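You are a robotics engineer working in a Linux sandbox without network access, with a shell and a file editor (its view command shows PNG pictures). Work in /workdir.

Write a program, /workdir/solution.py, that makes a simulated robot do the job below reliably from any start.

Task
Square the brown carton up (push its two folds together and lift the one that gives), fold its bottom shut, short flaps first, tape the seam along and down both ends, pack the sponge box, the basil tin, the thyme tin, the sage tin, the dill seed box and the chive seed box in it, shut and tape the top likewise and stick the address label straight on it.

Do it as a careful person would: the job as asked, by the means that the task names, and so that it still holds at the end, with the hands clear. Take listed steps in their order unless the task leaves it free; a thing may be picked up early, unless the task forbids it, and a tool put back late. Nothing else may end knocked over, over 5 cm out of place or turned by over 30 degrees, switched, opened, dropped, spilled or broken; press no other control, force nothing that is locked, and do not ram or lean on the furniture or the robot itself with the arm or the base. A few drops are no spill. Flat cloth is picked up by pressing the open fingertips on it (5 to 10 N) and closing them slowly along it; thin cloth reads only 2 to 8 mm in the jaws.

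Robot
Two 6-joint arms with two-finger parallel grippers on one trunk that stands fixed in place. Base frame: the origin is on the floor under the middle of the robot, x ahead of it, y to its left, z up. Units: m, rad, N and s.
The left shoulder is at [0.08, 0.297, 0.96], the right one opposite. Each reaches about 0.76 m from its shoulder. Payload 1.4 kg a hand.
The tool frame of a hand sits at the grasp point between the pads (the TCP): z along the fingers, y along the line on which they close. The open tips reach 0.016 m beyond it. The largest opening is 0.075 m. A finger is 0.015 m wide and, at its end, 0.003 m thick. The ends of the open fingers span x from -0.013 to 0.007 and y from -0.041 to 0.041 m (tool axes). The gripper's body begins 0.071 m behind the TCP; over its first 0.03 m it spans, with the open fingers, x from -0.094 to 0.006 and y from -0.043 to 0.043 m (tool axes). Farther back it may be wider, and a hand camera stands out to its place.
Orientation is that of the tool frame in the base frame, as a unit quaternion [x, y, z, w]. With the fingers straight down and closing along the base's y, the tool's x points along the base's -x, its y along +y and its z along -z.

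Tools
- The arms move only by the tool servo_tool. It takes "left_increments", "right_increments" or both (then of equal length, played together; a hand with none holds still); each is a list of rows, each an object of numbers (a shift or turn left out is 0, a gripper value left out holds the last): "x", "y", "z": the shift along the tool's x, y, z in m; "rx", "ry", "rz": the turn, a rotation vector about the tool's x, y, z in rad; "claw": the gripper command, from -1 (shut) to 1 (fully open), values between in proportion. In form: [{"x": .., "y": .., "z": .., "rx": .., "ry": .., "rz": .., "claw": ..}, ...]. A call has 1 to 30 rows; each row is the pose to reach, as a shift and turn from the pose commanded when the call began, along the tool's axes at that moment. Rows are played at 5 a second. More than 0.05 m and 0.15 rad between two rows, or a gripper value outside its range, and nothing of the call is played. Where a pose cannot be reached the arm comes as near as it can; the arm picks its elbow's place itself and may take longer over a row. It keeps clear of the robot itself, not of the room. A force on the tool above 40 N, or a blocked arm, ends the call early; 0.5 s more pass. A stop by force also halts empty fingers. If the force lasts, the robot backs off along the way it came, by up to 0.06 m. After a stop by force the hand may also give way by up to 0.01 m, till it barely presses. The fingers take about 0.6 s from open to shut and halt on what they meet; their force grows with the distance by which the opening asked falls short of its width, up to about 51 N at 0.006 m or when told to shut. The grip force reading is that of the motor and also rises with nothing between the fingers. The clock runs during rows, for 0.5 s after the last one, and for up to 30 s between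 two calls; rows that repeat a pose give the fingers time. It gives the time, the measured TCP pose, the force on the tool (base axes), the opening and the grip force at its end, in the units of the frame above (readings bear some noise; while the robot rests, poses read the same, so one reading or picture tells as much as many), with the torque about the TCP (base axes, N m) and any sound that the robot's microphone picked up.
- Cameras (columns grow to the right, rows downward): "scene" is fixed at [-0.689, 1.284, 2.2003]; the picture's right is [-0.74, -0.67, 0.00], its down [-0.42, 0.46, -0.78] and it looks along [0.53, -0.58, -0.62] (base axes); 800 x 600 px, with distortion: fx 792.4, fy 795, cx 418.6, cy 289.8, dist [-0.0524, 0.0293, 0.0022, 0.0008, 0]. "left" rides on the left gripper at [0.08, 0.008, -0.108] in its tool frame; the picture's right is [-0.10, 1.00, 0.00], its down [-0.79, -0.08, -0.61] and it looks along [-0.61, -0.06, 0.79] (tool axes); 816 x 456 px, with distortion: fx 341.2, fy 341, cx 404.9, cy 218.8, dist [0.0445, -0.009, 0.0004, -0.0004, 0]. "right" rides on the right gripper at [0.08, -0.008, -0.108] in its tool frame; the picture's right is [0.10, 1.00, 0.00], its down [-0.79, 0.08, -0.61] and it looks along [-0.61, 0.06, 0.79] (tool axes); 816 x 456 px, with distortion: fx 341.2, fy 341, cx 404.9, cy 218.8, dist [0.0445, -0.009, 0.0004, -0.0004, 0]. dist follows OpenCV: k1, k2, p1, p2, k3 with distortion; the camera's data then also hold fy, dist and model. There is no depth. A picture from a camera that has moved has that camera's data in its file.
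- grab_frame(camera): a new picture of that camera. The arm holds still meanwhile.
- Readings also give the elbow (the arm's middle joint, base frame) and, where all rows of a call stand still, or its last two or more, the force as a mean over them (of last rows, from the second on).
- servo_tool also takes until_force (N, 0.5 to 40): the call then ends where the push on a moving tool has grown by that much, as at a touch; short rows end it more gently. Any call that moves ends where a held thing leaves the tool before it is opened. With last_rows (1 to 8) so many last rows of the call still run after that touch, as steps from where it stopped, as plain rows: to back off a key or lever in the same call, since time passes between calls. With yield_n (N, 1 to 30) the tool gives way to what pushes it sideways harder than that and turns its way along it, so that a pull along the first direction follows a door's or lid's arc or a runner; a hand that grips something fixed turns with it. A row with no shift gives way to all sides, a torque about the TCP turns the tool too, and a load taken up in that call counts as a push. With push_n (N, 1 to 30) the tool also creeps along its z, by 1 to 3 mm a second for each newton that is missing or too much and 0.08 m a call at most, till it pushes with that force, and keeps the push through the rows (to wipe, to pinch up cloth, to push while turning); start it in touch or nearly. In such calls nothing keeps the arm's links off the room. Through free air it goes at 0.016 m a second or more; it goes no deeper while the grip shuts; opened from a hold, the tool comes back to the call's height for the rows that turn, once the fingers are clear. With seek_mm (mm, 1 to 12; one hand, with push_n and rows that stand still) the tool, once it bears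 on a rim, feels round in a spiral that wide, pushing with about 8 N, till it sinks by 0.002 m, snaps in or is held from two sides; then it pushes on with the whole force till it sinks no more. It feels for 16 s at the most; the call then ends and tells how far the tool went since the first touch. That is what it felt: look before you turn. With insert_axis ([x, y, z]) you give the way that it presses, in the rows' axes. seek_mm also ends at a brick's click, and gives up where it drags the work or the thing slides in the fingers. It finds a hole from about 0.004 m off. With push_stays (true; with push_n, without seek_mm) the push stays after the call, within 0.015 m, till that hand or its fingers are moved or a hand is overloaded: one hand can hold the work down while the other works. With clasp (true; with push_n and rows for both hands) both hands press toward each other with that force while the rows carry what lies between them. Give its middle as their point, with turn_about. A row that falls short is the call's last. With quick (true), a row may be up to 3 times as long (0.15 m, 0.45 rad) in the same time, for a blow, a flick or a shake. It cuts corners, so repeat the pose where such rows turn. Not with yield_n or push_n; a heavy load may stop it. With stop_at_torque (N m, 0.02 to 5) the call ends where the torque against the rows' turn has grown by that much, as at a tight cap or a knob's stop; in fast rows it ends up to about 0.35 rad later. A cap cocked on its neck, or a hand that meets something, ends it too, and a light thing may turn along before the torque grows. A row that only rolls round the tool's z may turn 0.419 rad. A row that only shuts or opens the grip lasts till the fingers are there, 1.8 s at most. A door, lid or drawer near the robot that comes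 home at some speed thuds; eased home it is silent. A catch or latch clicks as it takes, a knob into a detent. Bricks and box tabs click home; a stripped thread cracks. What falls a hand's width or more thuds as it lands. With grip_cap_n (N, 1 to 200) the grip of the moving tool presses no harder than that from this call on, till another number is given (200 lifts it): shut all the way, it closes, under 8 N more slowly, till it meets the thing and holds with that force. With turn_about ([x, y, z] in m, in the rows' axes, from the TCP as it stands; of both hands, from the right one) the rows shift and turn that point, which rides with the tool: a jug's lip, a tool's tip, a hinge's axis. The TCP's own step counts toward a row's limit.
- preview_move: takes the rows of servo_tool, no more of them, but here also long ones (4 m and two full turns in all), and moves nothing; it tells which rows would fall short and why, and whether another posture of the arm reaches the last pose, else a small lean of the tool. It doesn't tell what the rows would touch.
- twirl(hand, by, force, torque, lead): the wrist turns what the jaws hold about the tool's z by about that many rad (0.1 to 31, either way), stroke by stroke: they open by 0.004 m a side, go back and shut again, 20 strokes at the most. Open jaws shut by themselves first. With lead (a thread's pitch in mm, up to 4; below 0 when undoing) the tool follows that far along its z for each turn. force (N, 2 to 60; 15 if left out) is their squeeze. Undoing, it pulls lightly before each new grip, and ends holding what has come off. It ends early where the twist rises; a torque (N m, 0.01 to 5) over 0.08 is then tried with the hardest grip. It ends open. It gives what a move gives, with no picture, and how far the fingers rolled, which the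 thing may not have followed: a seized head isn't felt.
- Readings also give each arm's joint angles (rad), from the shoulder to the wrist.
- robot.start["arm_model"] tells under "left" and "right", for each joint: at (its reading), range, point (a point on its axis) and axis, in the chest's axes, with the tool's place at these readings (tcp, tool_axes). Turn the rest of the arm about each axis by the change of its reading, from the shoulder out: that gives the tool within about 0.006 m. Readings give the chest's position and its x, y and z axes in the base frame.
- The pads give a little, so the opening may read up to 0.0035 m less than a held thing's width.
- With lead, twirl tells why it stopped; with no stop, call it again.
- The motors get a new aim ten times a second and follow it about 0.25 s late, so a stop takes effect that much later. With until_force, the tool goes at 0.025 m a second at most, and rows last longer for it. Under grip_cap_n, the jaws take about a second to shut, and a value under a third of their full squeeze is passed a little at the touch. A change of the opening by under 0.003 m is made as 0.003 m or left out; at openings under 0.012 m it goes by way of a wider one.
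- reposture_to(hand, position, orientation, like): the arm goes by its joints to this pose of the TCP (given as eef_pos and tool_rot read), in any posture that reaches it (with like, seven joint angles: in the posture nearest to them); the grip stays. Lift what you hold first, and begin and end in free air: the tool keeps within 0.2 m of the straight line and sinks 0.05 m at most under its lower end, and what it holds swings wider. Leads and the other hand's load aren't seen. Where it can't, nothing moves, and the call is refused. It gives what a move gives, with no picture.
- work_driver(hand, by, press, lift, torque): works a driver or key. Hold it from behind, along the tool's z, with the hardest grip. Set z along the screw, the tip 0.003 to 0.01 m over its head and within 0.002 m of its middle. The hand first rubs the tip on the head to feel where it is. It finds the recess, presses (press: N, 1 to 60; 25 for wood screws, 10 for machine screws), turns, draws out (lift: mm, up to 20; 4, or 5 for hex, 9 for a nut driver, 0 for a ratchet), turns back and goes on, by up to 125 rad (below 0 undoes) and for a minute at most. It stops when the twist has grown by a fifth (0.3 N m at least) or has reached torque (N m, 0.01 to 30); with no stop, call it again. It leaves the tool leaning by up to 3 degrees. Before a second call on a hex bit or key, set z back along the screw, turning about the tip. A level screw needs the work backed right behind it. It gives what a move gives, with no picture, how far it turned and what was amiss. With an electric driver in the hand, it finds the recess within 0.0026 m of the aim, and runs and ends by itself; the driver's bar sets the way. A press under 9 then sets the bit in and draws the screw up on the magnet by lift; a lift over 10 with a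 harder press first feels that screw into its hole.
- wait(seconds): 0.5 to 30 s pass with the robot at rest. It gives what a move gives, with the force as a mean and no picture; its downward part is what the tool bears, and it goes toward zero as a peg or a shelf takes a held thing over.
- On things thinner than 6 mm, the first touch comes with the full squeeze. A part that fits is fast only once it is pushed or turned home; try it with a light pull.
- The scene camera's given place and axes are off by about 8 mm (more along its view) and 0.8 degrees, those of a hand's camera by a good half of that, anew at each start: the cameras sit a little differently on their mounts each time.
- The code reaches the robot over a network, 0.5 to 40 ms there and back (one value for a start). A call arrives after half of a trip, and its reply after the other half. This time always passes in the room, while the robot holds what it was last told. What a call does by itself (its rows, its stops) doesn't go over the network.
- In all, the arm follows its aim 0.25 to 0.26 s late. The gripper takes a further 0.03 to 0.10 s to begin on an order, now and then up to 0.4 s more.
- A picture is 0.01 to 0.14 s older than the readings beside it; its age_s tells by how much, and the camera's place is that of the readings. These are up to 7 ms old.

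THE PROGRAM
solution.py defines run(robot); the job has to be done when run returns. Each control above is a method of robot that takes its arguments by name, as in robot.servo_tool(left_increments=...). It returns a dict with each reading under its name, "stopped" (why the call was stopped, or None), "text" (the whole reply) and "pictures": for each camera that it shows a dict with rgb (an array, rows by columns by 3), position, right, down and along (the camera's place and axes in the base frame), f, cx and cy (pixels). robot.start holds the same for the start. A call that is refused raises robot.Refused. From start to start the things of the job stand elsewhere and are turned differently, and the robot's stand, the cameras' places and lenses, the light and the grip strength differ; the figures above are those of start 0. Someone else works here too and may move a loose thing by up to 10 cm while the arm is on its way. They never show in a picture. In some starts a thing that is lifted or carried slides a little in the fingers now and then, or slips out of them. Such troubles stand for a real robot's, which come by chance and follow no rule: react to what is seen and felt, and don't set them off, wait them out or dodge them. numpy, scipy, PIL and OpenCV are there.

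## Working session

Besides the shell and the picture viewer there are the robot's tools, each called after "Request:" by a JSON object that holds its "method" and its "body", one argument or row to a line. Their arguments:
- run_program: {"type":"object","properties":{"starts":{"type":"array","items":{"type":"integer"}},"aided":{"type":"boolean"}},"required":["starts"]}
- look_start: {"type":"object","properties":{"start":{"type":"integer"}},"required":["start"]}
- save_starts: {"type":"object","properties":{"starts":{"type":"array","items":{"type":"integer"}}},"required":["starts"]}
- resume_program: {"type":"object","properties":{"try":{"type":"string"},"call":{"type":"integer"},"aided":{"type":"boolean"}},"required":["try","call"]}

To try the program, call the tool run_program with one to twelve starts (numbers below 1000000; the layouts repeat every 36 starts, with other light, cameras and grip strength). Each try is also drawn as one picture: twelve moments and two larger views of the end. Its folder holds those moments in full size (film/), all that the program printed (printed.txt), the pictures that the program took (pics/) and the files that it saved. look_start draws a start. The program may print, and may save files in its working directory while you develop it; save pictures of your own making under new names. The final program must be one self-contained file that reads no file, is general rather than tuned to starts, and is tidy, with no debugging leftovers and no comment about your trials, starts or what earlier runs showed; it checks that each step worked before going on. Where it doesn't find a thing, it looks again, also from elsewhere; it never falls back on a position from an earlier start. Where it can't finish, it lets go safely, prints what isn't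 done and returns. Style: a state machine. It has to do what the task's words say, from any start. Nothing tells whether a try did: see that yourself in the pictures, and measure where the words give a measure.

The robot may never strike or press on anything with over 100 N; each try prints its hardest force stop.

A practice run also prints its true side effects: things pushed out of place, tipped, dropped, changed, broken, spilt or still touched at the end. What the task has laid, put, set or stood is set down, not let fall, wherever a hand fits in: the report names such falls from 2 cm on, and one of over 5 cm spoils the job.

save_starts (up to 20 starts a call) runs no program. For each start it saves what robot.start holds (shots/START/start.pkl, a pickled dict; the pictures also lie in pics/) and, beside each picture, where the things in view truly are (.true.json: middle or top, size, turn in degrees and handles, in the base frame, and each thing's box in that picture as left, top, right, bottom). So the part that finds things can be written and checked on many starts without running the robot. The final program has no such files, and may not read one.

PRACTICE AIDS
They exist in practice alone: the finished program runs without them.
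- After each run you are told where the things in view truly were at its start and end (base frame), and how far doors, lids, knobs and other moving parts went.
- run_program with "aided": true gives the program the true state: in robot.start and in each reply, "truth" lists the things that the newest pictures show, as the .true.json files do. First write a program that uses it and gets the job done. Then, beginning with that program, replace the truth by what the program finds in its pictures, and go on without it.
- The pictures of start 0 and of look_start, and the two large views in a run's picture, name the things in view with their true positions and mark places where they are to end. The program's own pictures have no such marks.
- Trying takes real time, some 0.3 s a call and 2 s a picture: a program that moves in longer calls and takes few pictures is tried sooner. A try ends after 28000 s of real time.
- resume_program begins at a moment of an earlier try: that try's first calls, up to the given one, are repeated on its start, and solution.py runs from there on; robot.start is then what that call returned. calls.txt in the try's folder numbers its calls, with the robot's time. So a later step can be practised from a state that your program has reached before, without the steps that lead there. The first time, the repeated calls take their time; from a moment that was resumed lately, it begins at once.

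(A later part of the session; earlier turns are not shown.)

```bash
cd /workdir && cat src/c_rig.py; cat dev2/over3.py
```

```text
# ------------------------------------------------------------------ moving

TABLE = 0.74
HEADROOM = 0.0035  # the hands keep this much above their poses, as the arms are stiff upright and would press hard
ROW_TIME = 0.2
NO_FORCE, NO_LOAD = np.zeros(3), np.zeros((0, 4))
SHOULDERS = balls([shoulder(hand) + Z * up for hand in HANDS for up in (-0.04, 0.01)], 0.06)


class Trouble(Exception):
    """A step did not work."""


class Slipped(Trouble):
    """A held thing left the fingers."""


class Rig:
    """Both arms, in calibrated poses, and what they must keep clear of."""

    def __init__(self, robot):
        self.robot = robot
        self.reply = robot.start
        self.errors = {hand: np.zeros(15) for hand in HANDS}
        self.aim = {hand: self.at(hand) for hand in HANDS}
        self.adrift, self.astray = set(HANDS), set()
        self.loads = dict.fromkeys(HANDS, NO_LOAD)
        self.obstacles = {'table': (pose((0.7, 0, TABLE - 0.3)), vec(0.5, 1.2, 0.3)),
                          'stand': (pose((0, 0, 0.868)), vec(0.14, 0.48, 0.028)),
                          'column': (pose((0, 0, 0.5)), vec(0.1, 0.1, 0.35)),
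                          'mast': (pose((-0.04, 0, 1.3)), vec(0.03, 0.03, 0.4))}
        self.random = np.random.default_rng(0)

    def calibrate(self, errors):
        told = {hand: self.told(hand, self.aim[hand]) for hand in HANDS}
        self.errors = dict(zip(HANDS, errors))
        self.aim = {hand: self.true(hand, told[hand]) for hand in HANDS}

    def true(self, hand, T):
        """Where the tool is when the motors read T."""
        q = inverse(hand, T)[0]
        return raised(actual(hand, q, self.errors[hand]) @ inv(forward(hand, q)) @ T, -HEADROOM)

    def told(self, hand, T):
        """What the motors read when the tool is at T."""
        guess = T
        for _ in range(3):
            guess = guess @ inv(self.true(hand, guess)) @ T
        return guess

    def reading(self, hand):
        return pose(self.reply[hand + '_eef_pos'], Rotation.from_quat(self.reply[hand + '_tool_rot']).as_matrix())

    def at(self, hand):
        return self.true(hand, self.reading(hand))

    def tip(self, hand):
        return apply(self.at(hand), FINGERTIP)

    def joints(self, hand):
        return np.delete(self.reply[hand + '_joint angles'], 2)

    def width(self, hand):
        return self.reply[hand + '_gripper_width']

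    def margin(self, hand, T):
        """How far the joints keep from their limits, and the elbow from being stretched, with the tool at T."""
        q, margin = inverse(hand, T)
        if margin > 0:
            q, margin = inverse(hand, self.told(hand, T))
        return min(margin, q[2] - STRETCHED)

    def anchor(self, hand):
        """Moves count from the commanded pose, which is not known after a stop: set it to where the hand is."""
        with contextlib.suppress(self.robot.Refused):
            reply, T = self.reply, self.at(hand)
            self.reply = self.robot.reposture_to(hand=hand, position=list(reply[hand + '_eef_pos']), like=list(reply[hand + '_joint angles']),
                                                 orientation=list(reply[hand + '_tool_rot']))
            self.aim[hand] = T
            if not self.reply['stopped']:
                self.adrift.discard(hand)
                self.astray.discard(hand)

    def play(self, rows, opening=None, **options):
        """Play rows of {hand: pose}; opening is {hand: metres between the jaws}, with 0 for shut."""
        elbows = [[inverse(hand, self.told(hand, T))[0][2] for T in (self.aim[hand], rows[-1][hand])] for hand in rows[0]]
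        if any(min(ends) < STRETCHED and np.ptp(ends) > 0.05 for ends in elbows):
            rows = rows + rows[-1:] * 10
        while rows:
            for hand in self.adrift & set(rows[0]):
                self.anchor(hand)
            sent = {hand: [reachable(hand, self.told(hand, row[hand])) for row in rows[:30]] for hand in rows[0]}
            increments = {}
            for hand, poses in sent.items():
                back = inv(self.told(hand, self.aim[hand]))
                steps = [np.r_[D[:3, 3], rotvec(D[:3, :3])].tolist() for D in (back @ T for T in poses)]
                claw = {'claw': min(2 * float(opening[hand]) / JAW - 1, 1)} if hand in (opening or ()) else {}
                increments[hand + '_increments'] = [dict(zip(('x', 'y', 'z', 'rx', 'ry', 'rz'), s), **claw) for s in steps]
            try:
                self.reply = self.robot.servo_tool(**increments, **options)
            except self.robot.Refused as refusal:
                raise Trouble(f'a move was refused: {refusal}')
            stopped = self.reply['stopped']
            short = re.search(r'out of reach.*?row (\d+).*?short by ([\d.]+) m and ([\d.]+) rad', self.reply['text'])
            slip = re.search(r'row (\d+).*left the tool', stopped or '')
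            played = int((slip or short).group(1)) if slip or short else min(len(rows), 30)
            nearly = short and float(short.group(2)) <= 0.012 and float(short.group(3)) <= 0.1
            for hand, poses in sent.items():
                self.aim[hand] = self.at(hand) if stopped else self.true(hand, poses[played - 1])
            if stopped or short:
                (self.astray if nearly and not stopped else self.adrift).update(sent)
            if slip and any(len(self.loads[hand]) for hand in sent):
                raise Slipped('what was held slipped from the fingers')
            if short and not nearly or stopped and not slip:
                raise Trouble('a hand met something' if stopped else 'a pose was out of reach')
            rows = rows[played:]

    def move(self, *stops, speed=0.1, turn=0.5, dwell=0, **options):
        """Move the hands together in straight lines through stops of {hand: pose}."""
        rows, last = [], {hand: self.aim[hand] for stop in stops for hand in stop}
        for stop in stops:
            goal = {**last, **stop}
            seconds = max(max(vec(*apart(last[hand], goal[hand])) / (speed, turn)) for hand in goal)
            count = max(1, int(np.ceil(seconds / ROW_TIME - 0.01)))
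            rows += [{hand: blend(last[hand], goal[hand], k / count) for hand in goal} for k in range(1, count + 1)]
            last = goal
        self.play(rows + [last] * dwell, **options)

    def follow(self, hand, *poses, **options):
        self.move(*({hand: T} for T in poses), **options)

    def grip(self, hand, opening, force=200):
        self.play([{hand: self.aim[hand]}] * 5, {hand: opening}, grip_cap_n=force)

    def wait(self, seconds):
        self.reply = self.robot.wait(seconds=seconds)

    def picture(self, hand):
        return self.robot.grab_frame(camera=hand)['pictures'][hand]

    def parts(self, hand):
        T, links = arm_parts(hand, inverse(hand, self.at(hand))[0])
        return links + [carried(T, part) for part in hand_parts(round(self.width(hand), 3))]

    def shape(self, hand, q, width=None, bare=False):
        T, links = arm_parts(hand, q)
        tool = hand_parts(round(self.width(hand) if width is None else width, 3))
        return np.concatenate([*links, carried(T, np.concatenate([*tool, NO_LOAD if bare else self.loads[hand]]))])

    def gaps(self, spheres, boxes):
        return np.min([box_distance(spheres[:, :3], *box) for box in boxes], axis=0) - spheres[:, 3]

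    def around(self, ignore=()):
        return [box for name, box in self.obstacles.items() if not name.startswith(ignore)]

    def clearance(self, hand, q, width=None, ignore=(), other=None):
        """The least distance of an arm from the obstacles and the other arm's spheres, and from the shoulders below its elbow."""
        spheres = self.shape(hand, q, width)
        gap = min(self.gaps(spheres, self.around(ignore)).min(), between(spheres[5:], SHOULDERS))
        if other is None:
            return gap
        return min(gap, between(spheres, other) - 0.01)

    def eased(self, hand, T, point, boxes, width=0.0, room=0.01, hold=1.0):
        """The pose near T that is within reach and leaves room to the boxes; a point of the tool is held in place."""
        def moved(x):
            return T @ pose(point) @ nudge(x) @ pose(-point)

        def faults(x):
            q, margins = solve(hand, moved(x))
            tight = np.maximum(room - self.gaps(self.shape(hand, q, width, bare=True), boxes), 0)
            return np.r_[hold * x[:3], 0.025 * x[3:], tight, 0.3 * np.maximum(0.08 - margins, 0)]

        if not faults(np.zeros(6)).any():
            return T
        return moved(least_squares(faults, np.zeros(6), x_scale=[0.1] * 3 + [1] * 3, max_nfev=20, ftol=1e-3).x)

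    def poised(self, hand, T, force=NO_FORCE, point=FINGERTIP, width=0.0):
        """The command that has a point of the tool, placed as at T, exert a force on the carton."""
        T = self.eased(hand, T, point, self.around(('carton', 'table')), width, room=0.008, hold=5)
        return pressing(hand, T, force, point)

    def standing(self, hand):
        return self.shape(hand, inverse(hand, self.at(hand))[0])

    def plan(self, hand, start, goal):
        """Joint waypoints from start to goal that keep clear of everything, or None."""
        other = self.standing(OTHER[hand])
        ends = [(q, self.clearance(hand, q, other=other)) for q in (start, goal)]

        def length(a, b):
            return norm((a - b) * LEVERS, axis=-1)

        def free(a, b):
            for q in np.linspace(a, b, int(length(a, b) / 0.015) + 2)[1:]:
                need = min(0.035, *(gap + 0.15 * length(q, end) for end, gap in ends)) - 0.004
                if self.clearance(hand, q, other=other) < need:
                    return False
            return True

        if free(start, goal):
            return [start, goal]
        trees = [[start]], [[goal]]
        low = np.maximum(np.minimum(start, goal) - 0.9, LIMITS[:, 0] + 0.09)
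        high = np.minimum(np.maximum(start, goal) + 0.9, LIMITS[:, 1] - 0.09)
        for attempt in range(1500):
            grown, far = trees[attempt % 2], trees[1 - attempt % 2]
            sample = self.random.uniform(low, high)
            branch = min(grown, key=lambda path: length(path[-1], sample))
            q = branch[-1] + (sample - branch[-1]) * min(1, 0.12 / length(branch[-1], sample))
            if not free(branch[-1], q):
                continue
            grown.append(branch + [q])
            near = min(far, key=lambda path: length(path[-1], q))
            if free(q, near[-1]):
                path = (grown[-1] + near[::-1])[::-1 if attempt % 2 else 1]
                short = [start]
                while len(path) > 1:
                    skip = next(k for k in range(len(path) - 1, 0, -1) if k == 1 or free(path[0], path[k]))
                    path = path[skip:]
                    short.append(path[0])
                return short
        return None

    def travel(self, hand, T, opening=None, speed=0.22, dwell=0):
        """Take a hand through free air to T; its jaws close on the way, or open once it is there."""
        if hand in self.astray | self.adrift:
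            self.anchor(hand)
        T = self.true(hand, reachable(hand, self.told(hand, T)))
        path = self.plan(hand, inverse(hand, self.aim[hand])[0], inverse(hand, T)[0])
        if path is None:
            raise Trouble(f'no free way for the {hand} hand')
        rows = []
        for a, b in zip(path, path[1:]):
            fine = [forward(hand, q) for q in np.linspace(a, b, 21)]
            seconds = 20 * max(max(vec(*apart(A, B)) / (speed, 3 * speed)) for A, B in zip(fine, fine[1:]))
            pace = np.ones(int(seconds / ROW_TIME) + 3)
            pace[[1, -2]], pace[[0, -1]] = 0.7, 0.35
            rows += [{hand: forward(hand, a + (b - a) * t)} for t in np.cumsum(pace) / pace.sum()]
        widening = opening is not None and opening > self.width(hand) + 0.003
        self.play(rows + rows[-1:] * dwell, None if opening is None or widening else {hand: opening})
        if widening:
            self.grip(hand, opening)

    def back_off(self, hand, room=0.03):
        """Draw a hand straight away from whatever it is near."""
        for _ in range(3):
            T, other = self.at(hand), self.standing(OTHER[hand])

            def clear(T):
                q, margin = inverse(hand, T)
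                return self.clearance(hand, q, other=other) + min(margin, 0)

            if clear(T) > room:
                return
            ways = [Z, -T[:3, 2]] + [unit(Rz(a) @ vec(1, 0, up)) for a in rad(range(0, 360, 45)) for up in (0.2, 1.2)]
            way = max(ways, key=lambda way: sum(clear(shifted(T, way * step)) for step in (0.01, 0.02, 0.04)))
            with contextlib.suppress(Trouble):
                self.follow(hand, shifted(T, way * 0.04), speed=0.06)


# ---- development overlay
import pickle,glob,time,os,sys,traceback
np.set_printoptions(precision=4, suppress=True, linewidth=200)
V=vec; SH=-1
class DevRig(Rig):
    keep=False
    def __init__(s,robot):
        s.truth={}; s.fresh={}; s.n=0; s.marks=[]; s.verbose=False; Rig.__init__(s,robot); s.note(robot.start); s.fake=type(robot).__name__=='Fake'
    def force(s,h): return np.array(s.reply[h+'_contact_force'])
    def note(s,r):
        for t in r.get('truth') or []:
            s.truth[t['name']]=t
    def play(s,rows,*a,**k):
        where=[f for f in traceback.extract_stack() if f.name not in ('play','move','follow','work','travel','reach','grip','roll','go','come_over')][-1]
        m={h:min(s.margin(h,r[h]) for r in rows[::3]+rows[-1:]) for h in rows[0]}
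        for h in m:
            if m[h]<-0.03 and s.fake: print('  limit',h,round(m[h],2),where.name,where.lineno)
        if s.fake:
            for h in rows[0]:
                g=min((s.gap(h,r[h]) for r in rows[::2]+rows[-1:]),key=lambda x:x[1])
                if g[1]<2: print('  gap',h,g,where.name,where.lineno)
        try: Rig.play(s,rows,*a,**k)
        finally:
            s.note(s.reply); log(s,where)
        if 'left the tool' in (s.reply['stopped'] or ''): print('[slip',round(s.reply['clock']),where.name,end='] ')
        if s.reply.get('sound'): print('[sound',round(s.reply['clock']),s.reply['sound'],where.name,end='] ')
    def grip(s,h,opening,**k):
        Rig.grip(s,h,opening,**k); f=sys._getframe(1)
        if s.fake and opening==0 and f.f_code.co_name in ('take_gun','pick'):
            s.robot.w[h]=f.f_locals['ware'].size[1] if 'ware' in f.f_locals else 0.022; s.reply=s.robot.rep()
    def pic(s,c,tag=''):
        r=s.robot.grab_frame(camera=c); s.note(r); p=r['pictures'][c]
        if c in HANDS:
            C=s.at(c)@camera_mount(c,s.errors[c]); p=dict(p,position=C[:3,3],right=C[:3,0],down=C[:3,1],along=C[:3,2])
        p['hands']={h:(s.at(h),s.width(h)) for h in HANDS}; p['truth']=r.get('truth'); p['cam']=c; p['tag']=str(tag); s.n+=1; s.fresh={t['name']:t for t in r.get('truth') or []}
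        s.keep and pickle.dump(p,open('shot%02d.pkl'%s.n,'wb')); return p
    def picture(s,h):
        if s.fake: return dict(rgb=np.zeros((4,4,3),np.uint8),f=341,fy=341,cx=400,cy=220,dist=[0]*5)
        r=s.robot.grab_frame(camera=h); s.note(r); s.fresh={t['name']:t for t in r.get('truth') or []}; return r['pictures'][h]
    def gap(s,h,T,ignore=('carton','table','tray','gun','board')):
        sp=s.shape(h,inverse(h,T)[0]); d={n:s.gaps(sp,[b]).min() for n,b in s.obstacles.items() if not n.startswith(ignore) and not n.endswith(('tin','box'))}
        n=min(d,key=d.get); return n,round(d[n]*1e3)
def brief(truth):
    d={x['name']:x for x in truth or []}
    o=' '.join(n.replace('brown carton ','').replace(' flap','').replace(' bottom','B').replace(' top','T').replace(' wall','W').replace('front','f').replace('back','b').replace('left','l').replace('right','r')+'%.0f'%x['now'] for n,x in sorted(d.items()) if 'now' in x)
    for n in ('brown carton','green tape gun','address label'):
        c=d.get(n)
        if c: o+=f" |{n.split()[-1]} {c['centre']} {c['yaw']:.0f} {c['tilt']}"
    return o
def rolling(g):
    j=getattr(g,'job',None)
    if not j or j.hold is None or not j.bench.carton or j.bench.carton.lie is Lie.TUBE: return ''
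    B=j.bench.carton.crease; G=inv(B)@g.at(RIGHT)@inv(j.hold); p=apply(G,ROLLER)-(0,0,0.003)
    return f" R{(p*1e3).round().astype(int).tolist()}L{deg(np.arctan2(-G[1,0],-G[2,0])):.0f}f{(B[:3,:3].T@g.force(RIGHT)).round().astype(int).tolist()}".replace('F','f') if norm(p)<0.2 else ''
def log(g,where):
    with open('log.txt','a') as f:
        r=g.reply; f.write(f"{r['clock']:.1f} {where.name}:{where.lineno} {brief(r.get('truth'))} "+' '.join(f"{h[0]}{(apply(g.at(h),FINGERTIP)*1e3).round().astype(int).tolist()}F{np.round(g.force(h)).astype(int).tolist()}w{g.width(h)*1e3:.0f}" for h in HANDS)+rolling(g)+(' STOP '+r['stopped'] if r['stopped'] else '')+''.join(re.findall(r'out of reach.*',r['text']))+'\n')
def lookat(h,eye,target,roll):
    f=unit(V(*target)-V(*eye)); return pose(eye,axes(f,np.cross(Z+1e-3*X,f))@Rz(roll))@inv(camera_mount(h))
def peek(g,h,eye,target,tag=''):
    other=g.standing(OTHER[h]); best=[]
    for a in np.arange(0,6.28,0.2):
        T=lookat(h,eye,target,a)@camera_mount(h)@pose(R=Rx(-0.3))@inv(camera_mount(h)); q,m=inverse(h,T)
        best.append((min(m-0.08,0)*3+min(g.clearance(h,q,other=other),0.04)*10-0.02*norm(q-inverse(h,g.aim[h])[0]),a,T))
    sc,a,T=max(best,key=lambda x:x[0]); g.travel(h,T); return g.pic(h,tag)
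def frozen(v): return dict(png=cv2.imencode('.png',v.rgb)[1],hand=v.hand,q=v.q,opening=v.opening,other_arm=v.other_arm,lens=v.lens,dist=v.dist,pose=v.pose)
def plain(c): return c and (c.place,c.lie.name,c.opening,c.flaps)
def note(g,text):
    with open('log.txt','a') as f: f.write(f"{g.reply['clock']:.1f} # {text}\n")
def true_carton(g):
    t=g.truth; c=t.get('brown carton')
    if not c or 'brown carton' not in g.fresh: return None
    now=lambda n,d=np.nan: rad(t['brown carton '+n]['now']) if 'brown carton '+n in g.fresh else d
    z,tilt=c['centre'][2],c['tilt']; opening=now('left wall',now('right wall',np.pi-now('back wall',np.pi/2))); yaw=wrap(rad(c['yaw']+90),np.pi); P=standing_at(*c['centre'][:2],yaw)
    if tilt<20: return Carton(P,Lie.TUBE,opening)
    if tilt>160: return Carton(P@pose((0,SH*0.0762*np.cos(opening),0)),Lie.ON_SIDE,opening)
    if z>0.83: return Carton(P@pose((0.0762,SH*0.0762*np.cos(opening),0)),Lie.BOTTOM_UP,opening,V(*[now(n+' bottom flap') for n in ('back','left','front','right')]))
    return Carton(P@pose((-0.0762,SH*0.0762*np.cos(opening),0)),Lie.UPRIGHT,opening,V(*[now(n+' top flap') for n in ('front','left','back','right')]))
def off(A,B): D=inv(A)@B; return np.r_[D[:2,3]*1e3,deg(yaw_of(D))].round().astype(int).tolist()
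def tell_carton(c): return f"{c.lie.name} {c.place[:2,3].round(3)} yaw {deg(yaw_of(c.place)):.0f} open {deg(c.opening):.0f} {deg(c.flaps).round()}"
_best=best; LAST=[None]
def best(fits): LAST[0]=_best(fits); return LAST[0]
class DevEyes(Eyes):
    count=0; taken=None
    def snap(s,h):
        v=Eyes.snap(s,h)
        if s.taken is not None: s.taken.append(v)
        return v
def watched(name,kind):
    def f(s,*a,**k):
        g,b=s.rig,s.bench
        if s.taken is not None: return getattr(Eyes,name)(s,*a,**k)
        s.taken=[]; before=dict(guesses=[plain(c) for c in b.cartons],gun0=b.gun,wares0=dict(b.wares)); t0=time.process_time(); r='TROUBLE'
        try: r=getattr(Eyes,name)(s,*a,**k); return r
        finally:
            views,s.taken=s.taken,None; t=g.truth; x=''
            if kind in ('carton','ends') and not isinstance(r,str):
                c=true_carton(g); x=tell_carton(b.carton)+f" dz {s.sight.values[3]*1e3:.0f} vs guess {off(before['guesses'][0][0],b.carton.place)}"+(f" ERR {off(c.place,b.carton.place)} {c.lie.name*(c.lie!=b.carton.lie)} {deg(c.opening):.0f} {deg(c.flaps).round()}" if c else '')
            if kind=='ends': x+=f" bare {r} "+str([round(float(s.taped(side,d)),2) for side in (-1,1) for d in (0.012,0.032,0.05)])
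            if kind=='gun' and 'green tape gun' in g.fresh: u=t['green tape gun']; x=f"moved {off(before['gun0'],b.gun)} ERR {off(standing_at(*u['centre'][:2],rad(u['yaw'])),b.gun)}"
            if kind=='ware':
                w=a[0]; x=f"{w.name} moved {off(before['wares0'][w.name],b.wares[w.name])}"
                if w.name in g.fresh: u=t[w.name]; x+=f" ERR {off(standing_at(*u['centre'][:2],yaw_of(b.wares[w.name])),b.wares[w.name])[:2]} {0 if w.round else deg(wrap(yaw_of(b.wares[w.name])-rad(u['yaw']+90*(w.name[0]=='c')),np.pi)):.0f}"
            if kind in ('hold','hanging'): x=str((LAST[0].values*np.r_[1e3,1e3,57.3,1e3,57.3][:len(LAST[0].values)]).round(1))
            note(g,f"{kind} n{len(views)} share {LAST[0].share if LAST[0] and kind not in ('confirm','survey') else 0:.2f} cpu {time.process_time()-t0:.0f} {x} {r if isinstance(r,str) else ''}")
            s.count+=1; pickle.dump(dict(kind=kind,clock=g.reply['clock'],views=[frozen(v) for v in views],truth=g.truth,fresh=list(g.fresh),carton=plain(b.carton),gun=b.gun,station=b.station,tray=b.tray,at={h:g.at(h) for h in HANDS},errors=g.errors,args=[v.name if isinstance(v,Ware) else v if isinstance(v,np.ndarray) else None for v in a],**before),open('look%03d_%s.pkl'%(s.count,kind),'wb'))
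    setattr(DevEyes,name,f)
for n,k in dict(survey='survey',find_carton='carton',confirm_carton='confirm',sees_bare_end='ends',find_gun='gun',find_hold='hold',find_ware='ware',find_wares='wares',find_label='label',find_hanging_label='hanging').items(): watched(n,k)
def mark(job):
    g,b=job.rig,job.bench
    g.marks.append(pickle.loads(pickle.dumps(dict(clock=g.reply['clock'],pos=g.reply['right_eef_pos']+g.reply['left_eef_pos'] if isinstance(g.reply['left_eef_pos'],list) else [*g.reply['right_eef_pos'],*g.reply['left_eef_pos']],tag=job.state.name,rig=dict(errors=g.errors,aim=g.aim,loads=g.loads,truth=g.truth),obstacles=g.obstacles,
        bench={k:getattr(b,k) for k in ('marks','station','gun','tray','wares')},cartons=[plain(c) for c in b.cartons],packed=len(job.packed),strips={k.name:v for k,v in job.strips.items()},job={k:getattr(job,k) for k in ('hold','tape_lacking','squeeze','fold_height','spreads')})))); pickle.dump(g.marks,open('marks3.pkl','wb'))
def resume(job):
    g,b,r=job.rig,job.bench,job.rig.robot.start; p=[*r['right_eef_pos'],*r['left_eef_pos']]
    ms=[(abs(m['clock']-r['clock'])+100*norm(V(*p)-m['pos']),f,m) for f in sorted(glob.glob('/workdir/runs/*/marks3.pkl'))[-40:] for m in pickle.load(open(f,'rb'))]
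    d,f,m=min(ms,key=lambda x:x[0]); print('resumed',f[14:-11],m['tag'],round(m['clock']),round(d,1))
    g.errors,g.loads,g.truth=m['rig']['errors'],m['rig']['loads'],m['rig']['truth']; g.aim={h:g.at(h) for h in HANDS}; g.obstacles.update(m['obstacles']); b.__dict__.update(m['bench']); job.__dict__.update(m['job'])
    b.set_carton(*[Carton(c[0],Lie[c[1]],c[2],c[3]) for c in m['cartons']]); job.packed=WARES[:m['packed']]; job.strips=Counter({Lie[k]:v for k,v in m['strips'].items()}); job.state=State[m['tag']]
class DevJob(Job):
    last=None; until=()
    def recover(s,e):
        print('  at',round(s.rig.reply['clock']),' '.join(f'{x.name}:{x.lineno}' for x in traceback.extract_tb(e.__traceback__)[2:] if x.name not in ('play','move','f'))); note(s.rig,f'TROUBLE {e}'); return Job.recover(s,e)
def staged(name):
    def f(s):
        if s.state in s.until: return State.DONE
        if s.bench.carton: mark(s)
        note(s.rig,f'STATE {name} {s.attempt}')
        if s.state is not s.last: print(s.state.name,round(s.rig.reply['clock']),end='; ',flush=True); s.last=s.state
        return getattr(Job,name)(s)
    setattr(DevJob,name,f)
for st in State:
    if st is not State.DONE: staged(st.name.lower())
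def begin(robot):
    g=DevRig(robot); b=Bench(g); g.job=job=DevJob(g,b,DevEyes(g,b))
    if robot.start['clock']>0: resume(job)
    return job
def run(robot):
    job=begin(robot)
    if robot.start['clock']>0: job.eyes.find_carton()
    job.carry_out(); job.until=(); job.leave(); print('END',job.state.name,round(job.rig.reply['clock']),'cpu',round(time.process_time()))
```

```bash
cd /workdir && for r in 112_start11 112_start39 112_start7 112_start12; do echo == $r; grep -E 'swing:' runs/$r/log.txt | sed -E 's/ (b|f|l|r)[BTW]-?[0-9]+//g; s/\|gun[^|]*\|?//; s/label \[[^]]*\] -?[0-9]+ [0-9.]+//' | cut -c1-190; done
```

```text
== 112_start11
862.8 swing:2256 |carton [0.338, -0.012, 0.866] -88 90 | l[352, 121, 864]F[1, 1, 4]w0 r[372, -182, 970]F[-1, 2, 0]w75
869.0 swing:2256 |carton [0.338, -0.012, 0.866] -88 90 | l[352, 121, 864]F[2, -1, 0]w0 r[362, -150, 864]F[-1, -1, 3]w0
871.9 swing:2258 |carton [0.347, -0.015, 0.866] -87 90 | l[359, 96, 874]F[0, 13, -1]w0 r[365, -127, 871]F[3, -10, 1]w0
876.9 swing:2259 |carton [0.358, -0.015, 0.947] -87 134 | l[370, 97, 939]F[-6, 8, -2]w0 r[378, -127, 937]F[-5, -8, -1]w0
882.5 swing:2260 |carton [0.424, -0.01, 0.897] -88 178 | l[424, 100, 875]F[-5, 9, 1]w0 r[430, -122, 878]F[-6, -9, 0]w0
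884.0 swing:2261 |carton [0.428, -0.011, 0.895] -87 180 | l[424, 121, 871]F[8, 0, -1]w0 r[433, -148, 871]F[0, 0, 0]w0
907.3 swing:2256 |carton [0.428, -0.011, 0.895] -87 180 | l[375, 120, 818]F[0, 0, 2]w0 r[320, -155, 963]F[-2, 1, 1]w75
912.9 swing:2256 |carton [0.428, -0.011, 0.895] -87 180  l[374, 120, 818]F[0, 0, 2]w0 r[389, -151, 819]F[-3, 0, 3]w0
916.5 swing:2258 |carton [0.431, -0.01, 0.895] -88 180 | l[380, 96, 825]F[-5, 12, 3]w0 r[386, -126, 823]F[-3, -13, 5]w0
920.2 swing:2259 |carton [0.444, -0.011, 0.901] -88 153 | l[381, 97, 882]F[-6, 8, 0]w0 r[391, -126, 881]F[-5, -7, 0]w0
926.2 swing:2260 |carton [0.448, -0.01, 0.895] -89 180 | l[405, 98, 842]F[-7, 9, 3]w0 r[412, -124, 845]F[-2, -9, 5]w0
928.0 swing:2261 |carton [0.449, -0.01, 0.895] -88 180  l[408, 122, 835]F[4, -2, -1]w0 r[421, -148, 835]F[4, 0, 0]w0
949.7 swing:2256 |carton [0.449, -0.01, 0.895] -88 180 | l[399, 122, 818]F[-4, 1, 2]w0 r[340, -160, 979]F[2, -1, -1]w75
954.9 swing:2256 |carton [0.449, -0.01, 0.895] -88 180  l[399, 121, 818]F[-2, 0, 1]w0 r[406, -149, 818]F[0, -1, 1]w0
958.4 swing:2258 |carton [0.453, -0.01, 0.895] -89 180 | l[405, 97, 825]F[-5, 14, 4]w0 r[406, -124, 824]F[-2, -13, 5]w0
962.2 swing:2259 |carton [0.471, -0.011, 0.895] -90 142 | l[405, 98, 882]F[-5, 8, 0]w0 r[411, -125, 882]F[-5, -8, 0]w0
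968.6 swing:2260 |carton [0.453, -0.01, 0.895] -90 180 | l[412, 99, 839]F[-7, 10, 3]w0 r[415, -123, 843]F[-7, -8, 4]w0
970.1 swing:2261 |carton [0.454, -0.011, 0.895] -90 180 | l[413, 121, 833]F[3, -1, -2]w0 r[420, -146, 835]F[5, 1, -1]w0
990.1 swing:2256 |carton [0.454, -0.011, 0.895] -90 180 | l[409, 123, 819]F[-4, 1, 1]w0 r[344, -159, 980]F[2, -1, -1]w75
994.4 swing:2256 |carton [0.454, -0.011, 0.895] -90 180  l[409, 122, 819]F[-2, 1, 2]w0 r[406, -149, 818]F[1, 0, 1]w0
997.9 swing:2258 |carton [0.459, -0.009, 0.895] -91 180 | l[414, 99, 825]F[-5, 13, 4]w0 r[409, -123, 824]F[-2, -14, 8]w0
1001.7 swing:2259 |carton [0.492, -0.012, 0.908] -91 140 | l[414, 98, 882]F[-5, 7, 0]w0 r[410, -125, 881]F[-5, -6, -1]w0
1008.1 swing:2260 |carton [0.494, -0.012, 0.802] -93 94 | l[423, 99, 837]F[-5, 7, 0]w0 r[420, -123, 838]F[-6, -8, 0]w0
1009.6 swing:2261 |carton [0.496, -0.013, 0.792] -93 90 | l[423, 121, 834]F[4, -1, -1]w0 r[419, -147, 834]F[6, 1, -1]w0
== 112_start39
923.9 swing:2256 |carton [0.356, -0.011, 0.866] -88 90 | l[373, 123, 863]F[-1, 2, 1]w0 r[391, -182, 972]F[-1, 1, 0]w75
930.5 swing:2256 |carton [0.356, -0.011, 0.866] -88 90 | l[373, 123, 863]F[0, 0, 0]w0 r[382, -149, 866]F[0, 0, 0]w0
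933.4 swing:2258 |carton [0.364, -0.014, 0.866] -88 90 | l[378, 98, 873]F[-2, 12, 1]w0 r[381, -126, 871]F[-2, -11, 3]w0
938.3 swing:2259 |carton [0.377, -0.014, 0.949] -87 139 | l[391, 99, 940]F[-5, 7, -1]w0 r[396, -126, 939]F[-5, -7, -1]w0
943.9 swing:2260 |carton [0.443, -0.01, 0.897] -87 179 | l[445, 101, 875]F[-5, 8, 0]w0 r[451, -122, 878]F[1, -8, 4]w0
945.6 swing:2261 |carton [0.444, -0.01, 0.895] -87 180 | l[446, 123, 871]F[8, -1, 0]w0 r[451, -147, 871]F[7, 0, 1]w0
966.4 swing:2256 |carton [0.444, -0.01, 0.895] -87 180 | l[392, 121, 818]F[-1, 1, 0]w0 r[343, -155, 964]F[-1, 2, 0]w75
971.2 swing:2256 |carton [0.444, -0.01, 0.895] -87 180 | l[392, 120, 818]F[0, 1, 0]w0 r[407, -152, 818]F[1, 0, 2]w0
974.7 swing:2258 |carton [0.447, -0.013, 0.895] -88 180 | l[398, 95, 825]F[-4, 11, 2]w0 r[405, -129, 823]F[-2, -11, 1]w0
978.5 swing:2259 |carton [0.463, -0.012, 0.899] -88 148 | l[400, 97, 882]F[-6, 8, -1]w0 r[408, -127, 883]F[-5, -7, -1]w0
984.5 swing:2260 |carton [0.467, -0.01, 0.895] -88 180 | l[424, 98, 841]F[-7, 8, 2]w0 r[433, -125, 843]F[-7, -8, 2]w0
986.2 swing:2261 |carton [0.469, -0.011, 0.895] -88 180 | l[426, 121, 835]F[9, -2, -1]w0 r[439, -149, 835]F[-7, 0, -1]w0
1006.5 swing:2256 |carton [0.469, -0.011, 0.895] -88 180 | l[420, 122, 819]F[-4, 1, 1]w0 r[361, -162, 981]F[-1, 1, 0]w75
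1010.7 swing:2256 |carton [0.469, -0.011, 0.895] -88 180 | l[420, 121, 819]F[-3, 1, 1]w0 r[430, -150, 818]F[4, 0, -1]w0
1014.1 swing:2258 |carton [0.473, -0.011, 0.895] -88 180 | l[425, 97, 826]F[-4, 12, 3]w0 r[432, -126, 825]F[0, -11, 5]w0
1017.8 swing:2259 |carton [0.506, -0.009, 0.908] -88 138 | l[425, 97, 883]F[-5, 7, 0]w0 r[433, -127, 884]F[-6, -7, 0]w0
1024.2 swing:2260 |carton [0.514, -0.009, 0.809] -88 96 | l[435, 98, 838]F[-5, 6, 0]w0 r[443, -125, 840]F[-7, -8, 0]w0
1025.7 swing:2261 |carton [0.513, -0.011, 0.792] -89 90 | l[431, 119, 834]F[4, -1, -2]w0 r[443, -149, 834]F[8, 1, -1]w0
== 112_start7
855.9 swing:2256 |carton [0.335, -0.01, 0.866] -89 90 | l[354, 121, 865]F[0, 1, 3]w0 r[369, -180, 971]F[-1, 1, 1]w75
861.9 swing:2256 |carton [0.335, -0.01, 0.866] -89 90 | l[354, 122, 865]F[0, 0, 1]w0 r[360, -149, 863]F[3, 0, 0]w0
864.8 swing:2258 |carton [0.343, -0.015, 0.866] -88 90 | l[358, 97, 873]F[-1, 12, 4]w0 r[364, -127, 871]F[-3, -13, 3]w0
869.8 swing:2259 |carton [0.356, -0.013, 0.95] -88 139 | l[371, 99, 939]F[-6, 7, -1]w0 r[377, -125, 938]F[-5, -7, -1]w0
875.4 swing:2260 |carton [0.42, -0.011, 0.897] -88 178 | l[425, 100, 875]F[-6, 8, 0]w0 r[430, -123, 876]F[-5, -8, 1]w0
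876.9 swing:2261 |carton [0.423, -0.012, 0.895] -88 180  l[425, 122, 873]F[-4, -1, 0]w0 r[430, -146, 871]F[1, 0, 0]w0
897.5 swing:2256 |carton [0.423, -0.012, 0.895] -88 180 | l[374, 119, 819]F[1, 0, 0]w0 r[321, -154, 965]F[-2, 2, 0]w74
902.6 swing:2256 |carton [0.423, -0.012, 0.895] -88 180  l[374, 119, 819]F[1, 0, 1]w0 r[384, -151, 817]F[1, -1, -1]w0
906.1 swing:2258 |carton [0.425, -0.013, 0.895] -89 180  l[378, 95, 825]F[-3, 13, 5]w0 r[384, -129, 822]F[1, -12, 4]w0
909.8 swing:2259 |carton [0.448, -0.014, 0.89] -89 136 | l[381, 95, 883]F[-2, 7, 1]w0 r[387, -128, 882]F[-4, -8, 0]w0
915.8 swing:2260 |carton [0.476, -0.012, 0.818] -89 100 | l[409, 97, 838]F[-5, 8, 0]w0 r[415, -126, 839]F[-3, -8, 1]w0
917.4 swing:2261 |carton [0.48, -0.012, 0.792] -90 90  l[408, 119, 834]F[7, -1, -2]w0 r[417, -149, 835]F[2, 1, 0]w0
== 112_start12
940.9 swing:2256 |carton [0.337, -0.01, 0.866] -89 90 | l[356, 122, 864]F[-3, 2, 3]w0 r[372, -180, 971]F[-1, 1, 1]w75
948.3 swing:2256 |carton [0.337, -0.01, 0.866] -89 90 | l[356, 121, 864]F[-1, 1, 1]w0 r[362, -150, 862]F[4, -1, -1]w0
951.3 swing:2258 |carton [0.345, -0.014, 0.866] -87 90 | l[360, 97, 873]F[-3, 13, 3]w0 r[367, -125, 871]F[-3, -14, 3]w0
956.2 swing:2259 |carton [0.358, -0.014, 0.951] -88 143 | l[373, 98, 939]F[-5, 6, -1]w0 r[379, -126, 937]F[-5, -7, -1]w0
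961.8 swing:2260 |carton [0.422, -0.011, 0.898] -87 178 | l[426, 100, 875]F[-4, 8, 1]w0 r[432, -123, 876]F[-5, -8, 0]w0
963.3 swing:2261 |carton [0.425, -0.011, 0.895] -88 180 | l[426, 122, 872]F[3, -1, 1]w0 r[433, -146, 872]F[4, 0, 0]w0
984.7 swing:2256 |carton [0.425, -0.011, 0.895] -88 180 | l[378, 118, 820]F[0, 0, 2]w0 r[324, -155, 966]F[-1, 0, 2]w75
989.1 swing:2256 |carton [0.425, -0.011, 0.895] -88 180  l[378, 118, 820]F[0, 0, 1]w0 r[388, -152, 819]F[-1, -1, 0]w0
992.5 swing:2258 |carton [0.428, -0.012, 0.895] -88 180 | l[382, 95, 824]F[-3, 12, 3]w0 r[386, -128, 822]F[1, -10, 2]w0
996.3 swing:2259 |carton [0.462, -0.014, 0.899] -90 134 | l[381, 95, 883]F[-5, 6, -2]w0 r[390, -129, 882]F[-2, -7, 0]w0
1002.3 swing:2260 |carton [0.486, -0.012, 0.81] -90 97 | l[410, 96, 838]F[-5, 8, 1]w0 r[418, -126, 839]F[-6, -8, -1]w0
1003.8 swing:2261 |carton [0.486, -0.013, 0.792] -90 90 | l[409, 119, 835]F[4, 0, 0]w0 r[420, -150, 836]F[-4, 1, 1]w0
```

```bash
cd /workdir && for r in 107_start13 107_start14 107_start17 108_start16 108_start9; do echo == $r; grep -E 'swing:' runs/$r/log.txt | sed -E 's/ (b|f|l|r)[BTW]-?[0-9]+//g; s/\|gun[^|]*\|?//; s/label \[[^]]*\] -?[0-9]+ [0-9.]+//' | cut -c1-190 | tail -n +6; done; grep -n "def pressing" -A22 src/b_arms.py
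```

```text
== 107_start13
844.8 swing:2254 |carton [0.422, -0.03, 0.895] -88 180 | l[421, 101, 872]F[8, 0, 0]w0 r[437, -165, 872]F[-6, 0, -1]w0
862.4 swing:2249 |carton [0.424, -0.031, 0.895] -88 180 | l[367, 99, 820]F[-2, 1, 2]w0 r[319, -171, 962]F[1, 0, 0]w75
867.4 swing:2249 |carton [0.424, -0.031, 0.895] -88 180  l[367, 99, 820]F[-1, 0, 1]w0 r[385, -173, 817]F[-2, -1, 1]w0
870.9 swing:2251 |carton [0.425, -0.032, 0.895] -88 180 | l[370, 75, 827]F[-4, 12, 4]w0 r[383, -149, 823]F[-2, -12, 4]w0
874.7 swing:2252 |carton [0.457, -0.029, 0.847] -88 96 | l[377, 77, 882]F[-5, 8, 0]w0 r[391, -148, 882]F[-5, -6, 0]w0
880.7 swing:2253 |carton [0.483, -0.028, 0.799] -87 92 | l[405, 77, 837]F[-5, 7, 0]w0 r[421, -147, 839]F[-5, -7, 0]w0
882.4 swing:2254 |carton [0.484, -0.029, 0.792] -88 90 | l[403, 99, 835]F[7, -1, -1]w0 r[424, -168, 836]F[-6, 1, 1]w0
== 107_start14
826.6 swing:2254 |carton [0.433, 0.015, 0.895] -88 180 | l[429, 152, 871]F[4, 0, -1]w0 r[446, -119, 874]F[-10, 0, 0]w0
843.1 swing:2249 |carton [0.433, 0.015, 0.895] -88 180 | l[376, 148, 815]F[3, 0, -2]w0 r[332, -127, 964]F[2, -1, -1]w75
847.7 swing:2249 |carton [0.433, 0.015, 0.895] -88 180  l[376, 148, 815]F[3, 0, -2]w0 r[397, -126, 819]F[3, 1, 0]w0
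850.7 swing:2251 |carton [0.435, 0.014, 0.895] -88 180 
854.5 swing:2252 |carton [0.44, 0.015, 0.901] -87 171 
860.5 swing:2253 |carton [0.452, 0.017, 0.895] -87 180 
861.8 swing:2254 |carton [0.454, 0.018, 0.895] -86 180 
877.0 swing:2249 |carton [0.461, 0.02, 0.895] -86 180 | l[400, 151, 816]F[-3, 1, 1]w0 r[349, -136, 980]F[1, -1, 0]w75
881.8 swing:2249 |carton [0.461, 0.02, 0.895] -86 180  l[400, 151, 816]F[-2, 0, 1]w0 r[428, -120, 820]F[1, 0, 3]w0
885.3 swing:2251 |carton [0.464, 0.02, 0.895] -86 180 l[404, 126, 823]F[2, 11, 3]w0 r[424, -97, 827]F[1, -13, 4]w0
889.0 swing:2252 |carton [0.501, 0.023, 0.863] -86 109 l[408, 127, 879]F[-4, 5, 0]w0 r[431, -97, 885]F[-6, -7, -1]w0
895.0 swing:2253 |carton [0.521, 0.024, 0.794] -86 90 l[439, 129, 836]F[-4, 6, 1]w0 r[462, -95, 839]F[-8, -6, 1]w0
896.6 swing:2254 |carton [0.521, 0.025, 0.792] -86 90 l[436, 153, 833]F[-2, -1, 1]w0 r[462, -118, 833]F[8, 1, -1]w0
== 107_start17
857.1 swing:2254 |carton [0.426, -0.028, 0.895] -88 180 | l[424, 106, 870]F[6, -1, 0]w0 r[433, -164, 871]F[-4, 1, 0]w0
874.8 swing:2249 |carton [0.427, -0.029, 0.895] -88 180 | l[373, 105, 817]F[-4, 1, 0]w0 r[318, -171, 963]F[1, 0, -1]w75
879.8 swing:2249 |carton [0.427, -0.029, 0.895] -88 180  l[374, 105, 818]F[-2, 2, 1]w0 r[388, -167, 820]F[0, -1, 2]w0
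883.2 swing:2251 |carton [0.428, -0.028, 0.895] -89 180 | l[376, 80, 825]F[-3, 11, 4]w0 r[386, -144, 822]F[2, -11, 1]w0
887.0 swing:2252 |carton [0.441, -0.028, 0.905] -89 161 | l[380, 81, 881]F[-4, 8, 0]w0 r[393, -143, 884]F[-5, -6, 0]w0
893.1 swing:2253 |carton [0.449, -0.026, 0.895] -88 180 | l[404, 81, 843]F[-3, 8, 4]w0 r[418, -141, 844]F[-6, -8, 3]w0
894.6 swing:2254 |carton [0.45, -0.026, 0.895] -88 180 | l[408, 105, 834]F[4, 0, -1]w0 r[424, -167, 835]F[-7, 2, 0]w0
911.8 swing:2249 |carton [0.458, -0.025, 0.895] -89 180 | l[405, 107, 818]F[0, 1, 3]w0 r[339, -178, 979]F[2, -1, 0]w75
917.0 swing:2249 |carton [0.458, -0.025, 0.895] -89 180 | l[404, 107, 818]F[-1, 0, 2]w0 r[417, -165, 819]F[0, 0, 3]w0
920.5 swing:2251 |carton [0.462, -0.026, 0.895] -90 180 | l[410, 82, 826]F[1, 12, 5]w0 r[416, -141, 823]F[-5, -7, 2]w0
924.3 swing:2252 |carton [0.494, -0.023, 0.853] -88 100 | l[413, 83, 882]F[-6, 7, -1]w0 r[422, -141, 884]F[-5, -6, -1]w0
930.3 swing:2253 |carton [0.52, -0.021, 0.798] -88 92 | l[444, 84, 837]F[-4, 6, 0]w0 r[453, -140, 839]F[-7, -6, 1]w0
931.9 swing:2254 |carton [0.521, -0.021, 0.792] -87 90 | l[441, 107, 834]F[-3, 0, 0]w0 r[454, -163, 835]F[-4, 0, 0]w0
== 108_start16
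922.0 swing:2254 |carton [0.433, -0.011, 0.895] -87 180  l[431, 123, 872]F[8, 0, -1]w0 r[446, -147, 869]F[6, 0, 0]w0
938.0 swing:2249 |carton [0.435, -0.014, 0.895] -88 180 | l[382, 118, 819]F[-4, 1, 1]w0 r[333, -154, 965]F[2, -2, -1]w75
942.3 swing:2249 |carton [0.435, -0.014, 0.895] -88 180  l[382, 118, 819]F[-2, 0, 1]w0 r[397, -154, 818]F[4, -1, -2]w0
945.3 swing:2251 |carton [0.436, -0.015, 0.895] -88 180  l[382, 92, 823]F[-1, 9, 3]w0 r[392, -131, 824]F[-3, -11, 4]w0
949.1 swing:2252 |carton [0.467, -0.014, 0.841] -88 91 | l[388, 93, 882]F[-5, 7, -1]w0 r[401, -130, 884]F[-6, -7, 0]w0
955.1 swing:2253 |carton [0.498, -0.01, 0.799] -88 92  l[417, 94, 840]F[-6, 7, 0]w0 r[432, -129, 839]F[-6, -6, -1]w0
956.6 swing:2254 |carton [0.499, -0.012, 0.792] -88 90  l[415, 116, 836]F[5, -2, -1]w0 r[431, -152, 835]F[4, 1, 0]w0
== 108_start9
901.9 swing:2254 |carton [0.448, 0.013, 0.895] -87 180 | l[447, 148, 873]F[4, 0, 1]w0 r[462, -121, 874]F[-6, 0, -1]w0
918.1 swing:2249 |carton [0.449, 0.015, 0.895] -86 180 | l[387, 141, 819]F[2, 1, 1]w0 r[349, -129, 966]F[2, 0, 0]w75
923.0 swing:2249 |carton [0.449, 0.015, 0.895] -86 180 | l[387, 141, 819]F[1, 0, 2]w0 r[414, -129, 819]F[3, -1, -3]w0
926.6 swing:2251 |carton [0.452, 0.011, 0.895] -87 180 | l[392, 117, 826]F[1, 11, 2]w0 r[413, -106, 822]F[-1, -10, 1]w0
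930.3 swing:2252 |carton [0.457, 0.012, 0.903] -85 168 | l[396, 119, 884]F[-5, 6, 0]w0 r[420, -105, 884]F[-4, -7, 0]w0
936.3 swing:2253 |carton [0.468, 0.013, 0.895] -85 180 | l[419, 119, 844]F[-4, 8, 3]w0 r[445, -102, 845]F[-7, -8, 2]w0
937.9 swing:2254 |carton [0.47, 0.014, 0.895] -86 180 | l[424, 143, 835]F[3, 0, 0]w0 r[450, -126, 835]F[5, 0, -1]w0
953.0 swing:2249 |carton [0.471, 0.017, 0.895] -85 180 | l[406, 146, 818]F[2, 0, -3]w0 r[368, -141, 982]F[1, 0, -2]w75
958.0 swing:2249 |carton [0.471, 0.017, 0.895] -85 180 | l[406, 145, 818]F[2, 0, -2]w0 r[439, -124, 820]F[0, -1, 3]w0
961.6 swing:2251 |carton [0.474, 0.016, 0.895] -86 180 | l[411, 120, 825]F[1, 10, 3]w0 r[437, -101, 823]F[-1, -11, 1]w0
965.4 swing:2252 |carton [0.479, 0.016, 0.907] -85 170 | l[415, 123, 883]F[-6, 5, 0]w0 r[444, -99, 885]F[-7, -6, 0]w0
971.4 swing:2253 |carton [0.494, 0.02, 0.895] -84 180 | l[438, 124, 844]F[-8, 8, 2]w0 r[470, -96, 845]F[5, -8, 5]w0
973.1 swing:2254 |carton [0.496, 0.02, 0.895] -84 180 | l[442, 148, 835]F[7, 1, -2]w0 r[474, -120, 836]F[-4, 0, -1]w0
988.1 swing:2249 |carton [0.503, 0.023, 0.895] -84 180 | l[438, 148, 820]F[0, 1, 3]w0 r[390, -134, 982]F[3, -2, 0]w75
992.7 swing:2249 |carton [0.503, 0.023, 0.895] -84 180 | l[438, 148, 819]F[0, 0, 1]w0 r[471, -120, 819]F[3, 0, 1]w0
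995.7 swing:2251 |carton [0.507, 0.021, 0.895] -84 180 | l[442, 124, 827]F[-5, 12, 3]w0 r[467, -97, 826]F[4, -11, 2]w0
999.5 swing:2252 |carton [0.529, 0.024, 0.829] -85 87 | l[449, 126, 883]F[-6, 6, -2]w0 r[474, -96, 884]F[-8, -8, -1]w0
1005.6 swing:2253 |carton [0.559, 0.026, 0.792] -85 90 | l[475, 128, 841]F[-8, 7, 2]w0 r[501, -93, 843]F[-8, -8, 2]w0
1007.2 swing:2254 |carton [0.559, 0.027, 0.792] -85 90 | l[472, 151, 835]F[10, 0, -2]w0 r[505, -117, 836]F[9, 1, -1]w0
93:def pressing(hand, T, force, point=FINGERTIP):
94-    """The pose to command so that the soft arm stands at T while a point of the tool exerts a force."""
95-    q = inverse(hand, T)[0]
96-    bent = q + torques(hand, q, apply(T, point), np.asarray(force, float)) / STIFFNESS
97-    return forward(hand, bent) @ inv(forward(hand, q)) @ T
98-
99-
100-def reachable(hand, T):
101-    """T itself, or the pose nearest to it that the arm can take."""
102-    q, margin = inverse(hand, T)
103-    if margin > 0.008:
104-        return T
105-
106-    def miss(q):
107-        P = forward(hand, q)
108-        return np.r_[P[:3, 3] - T[:3, 3], 0.015 * rotvec(P[:3, :3] @ T[:3, :3].T)]
109-
110-    low, high = LIMITS[:, 0] + 0.008, LIMITS[:, 1] - 0.008
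111-    low[2] = 0.45
112-    return forward(hand, least_squares(miss, np.clip(q, low + 1e-4, high - 1e-4), bounds=(low, high), max_nfev=25).x)
113-
114-
115-@functools.lru_cache(maxsize=None)
```

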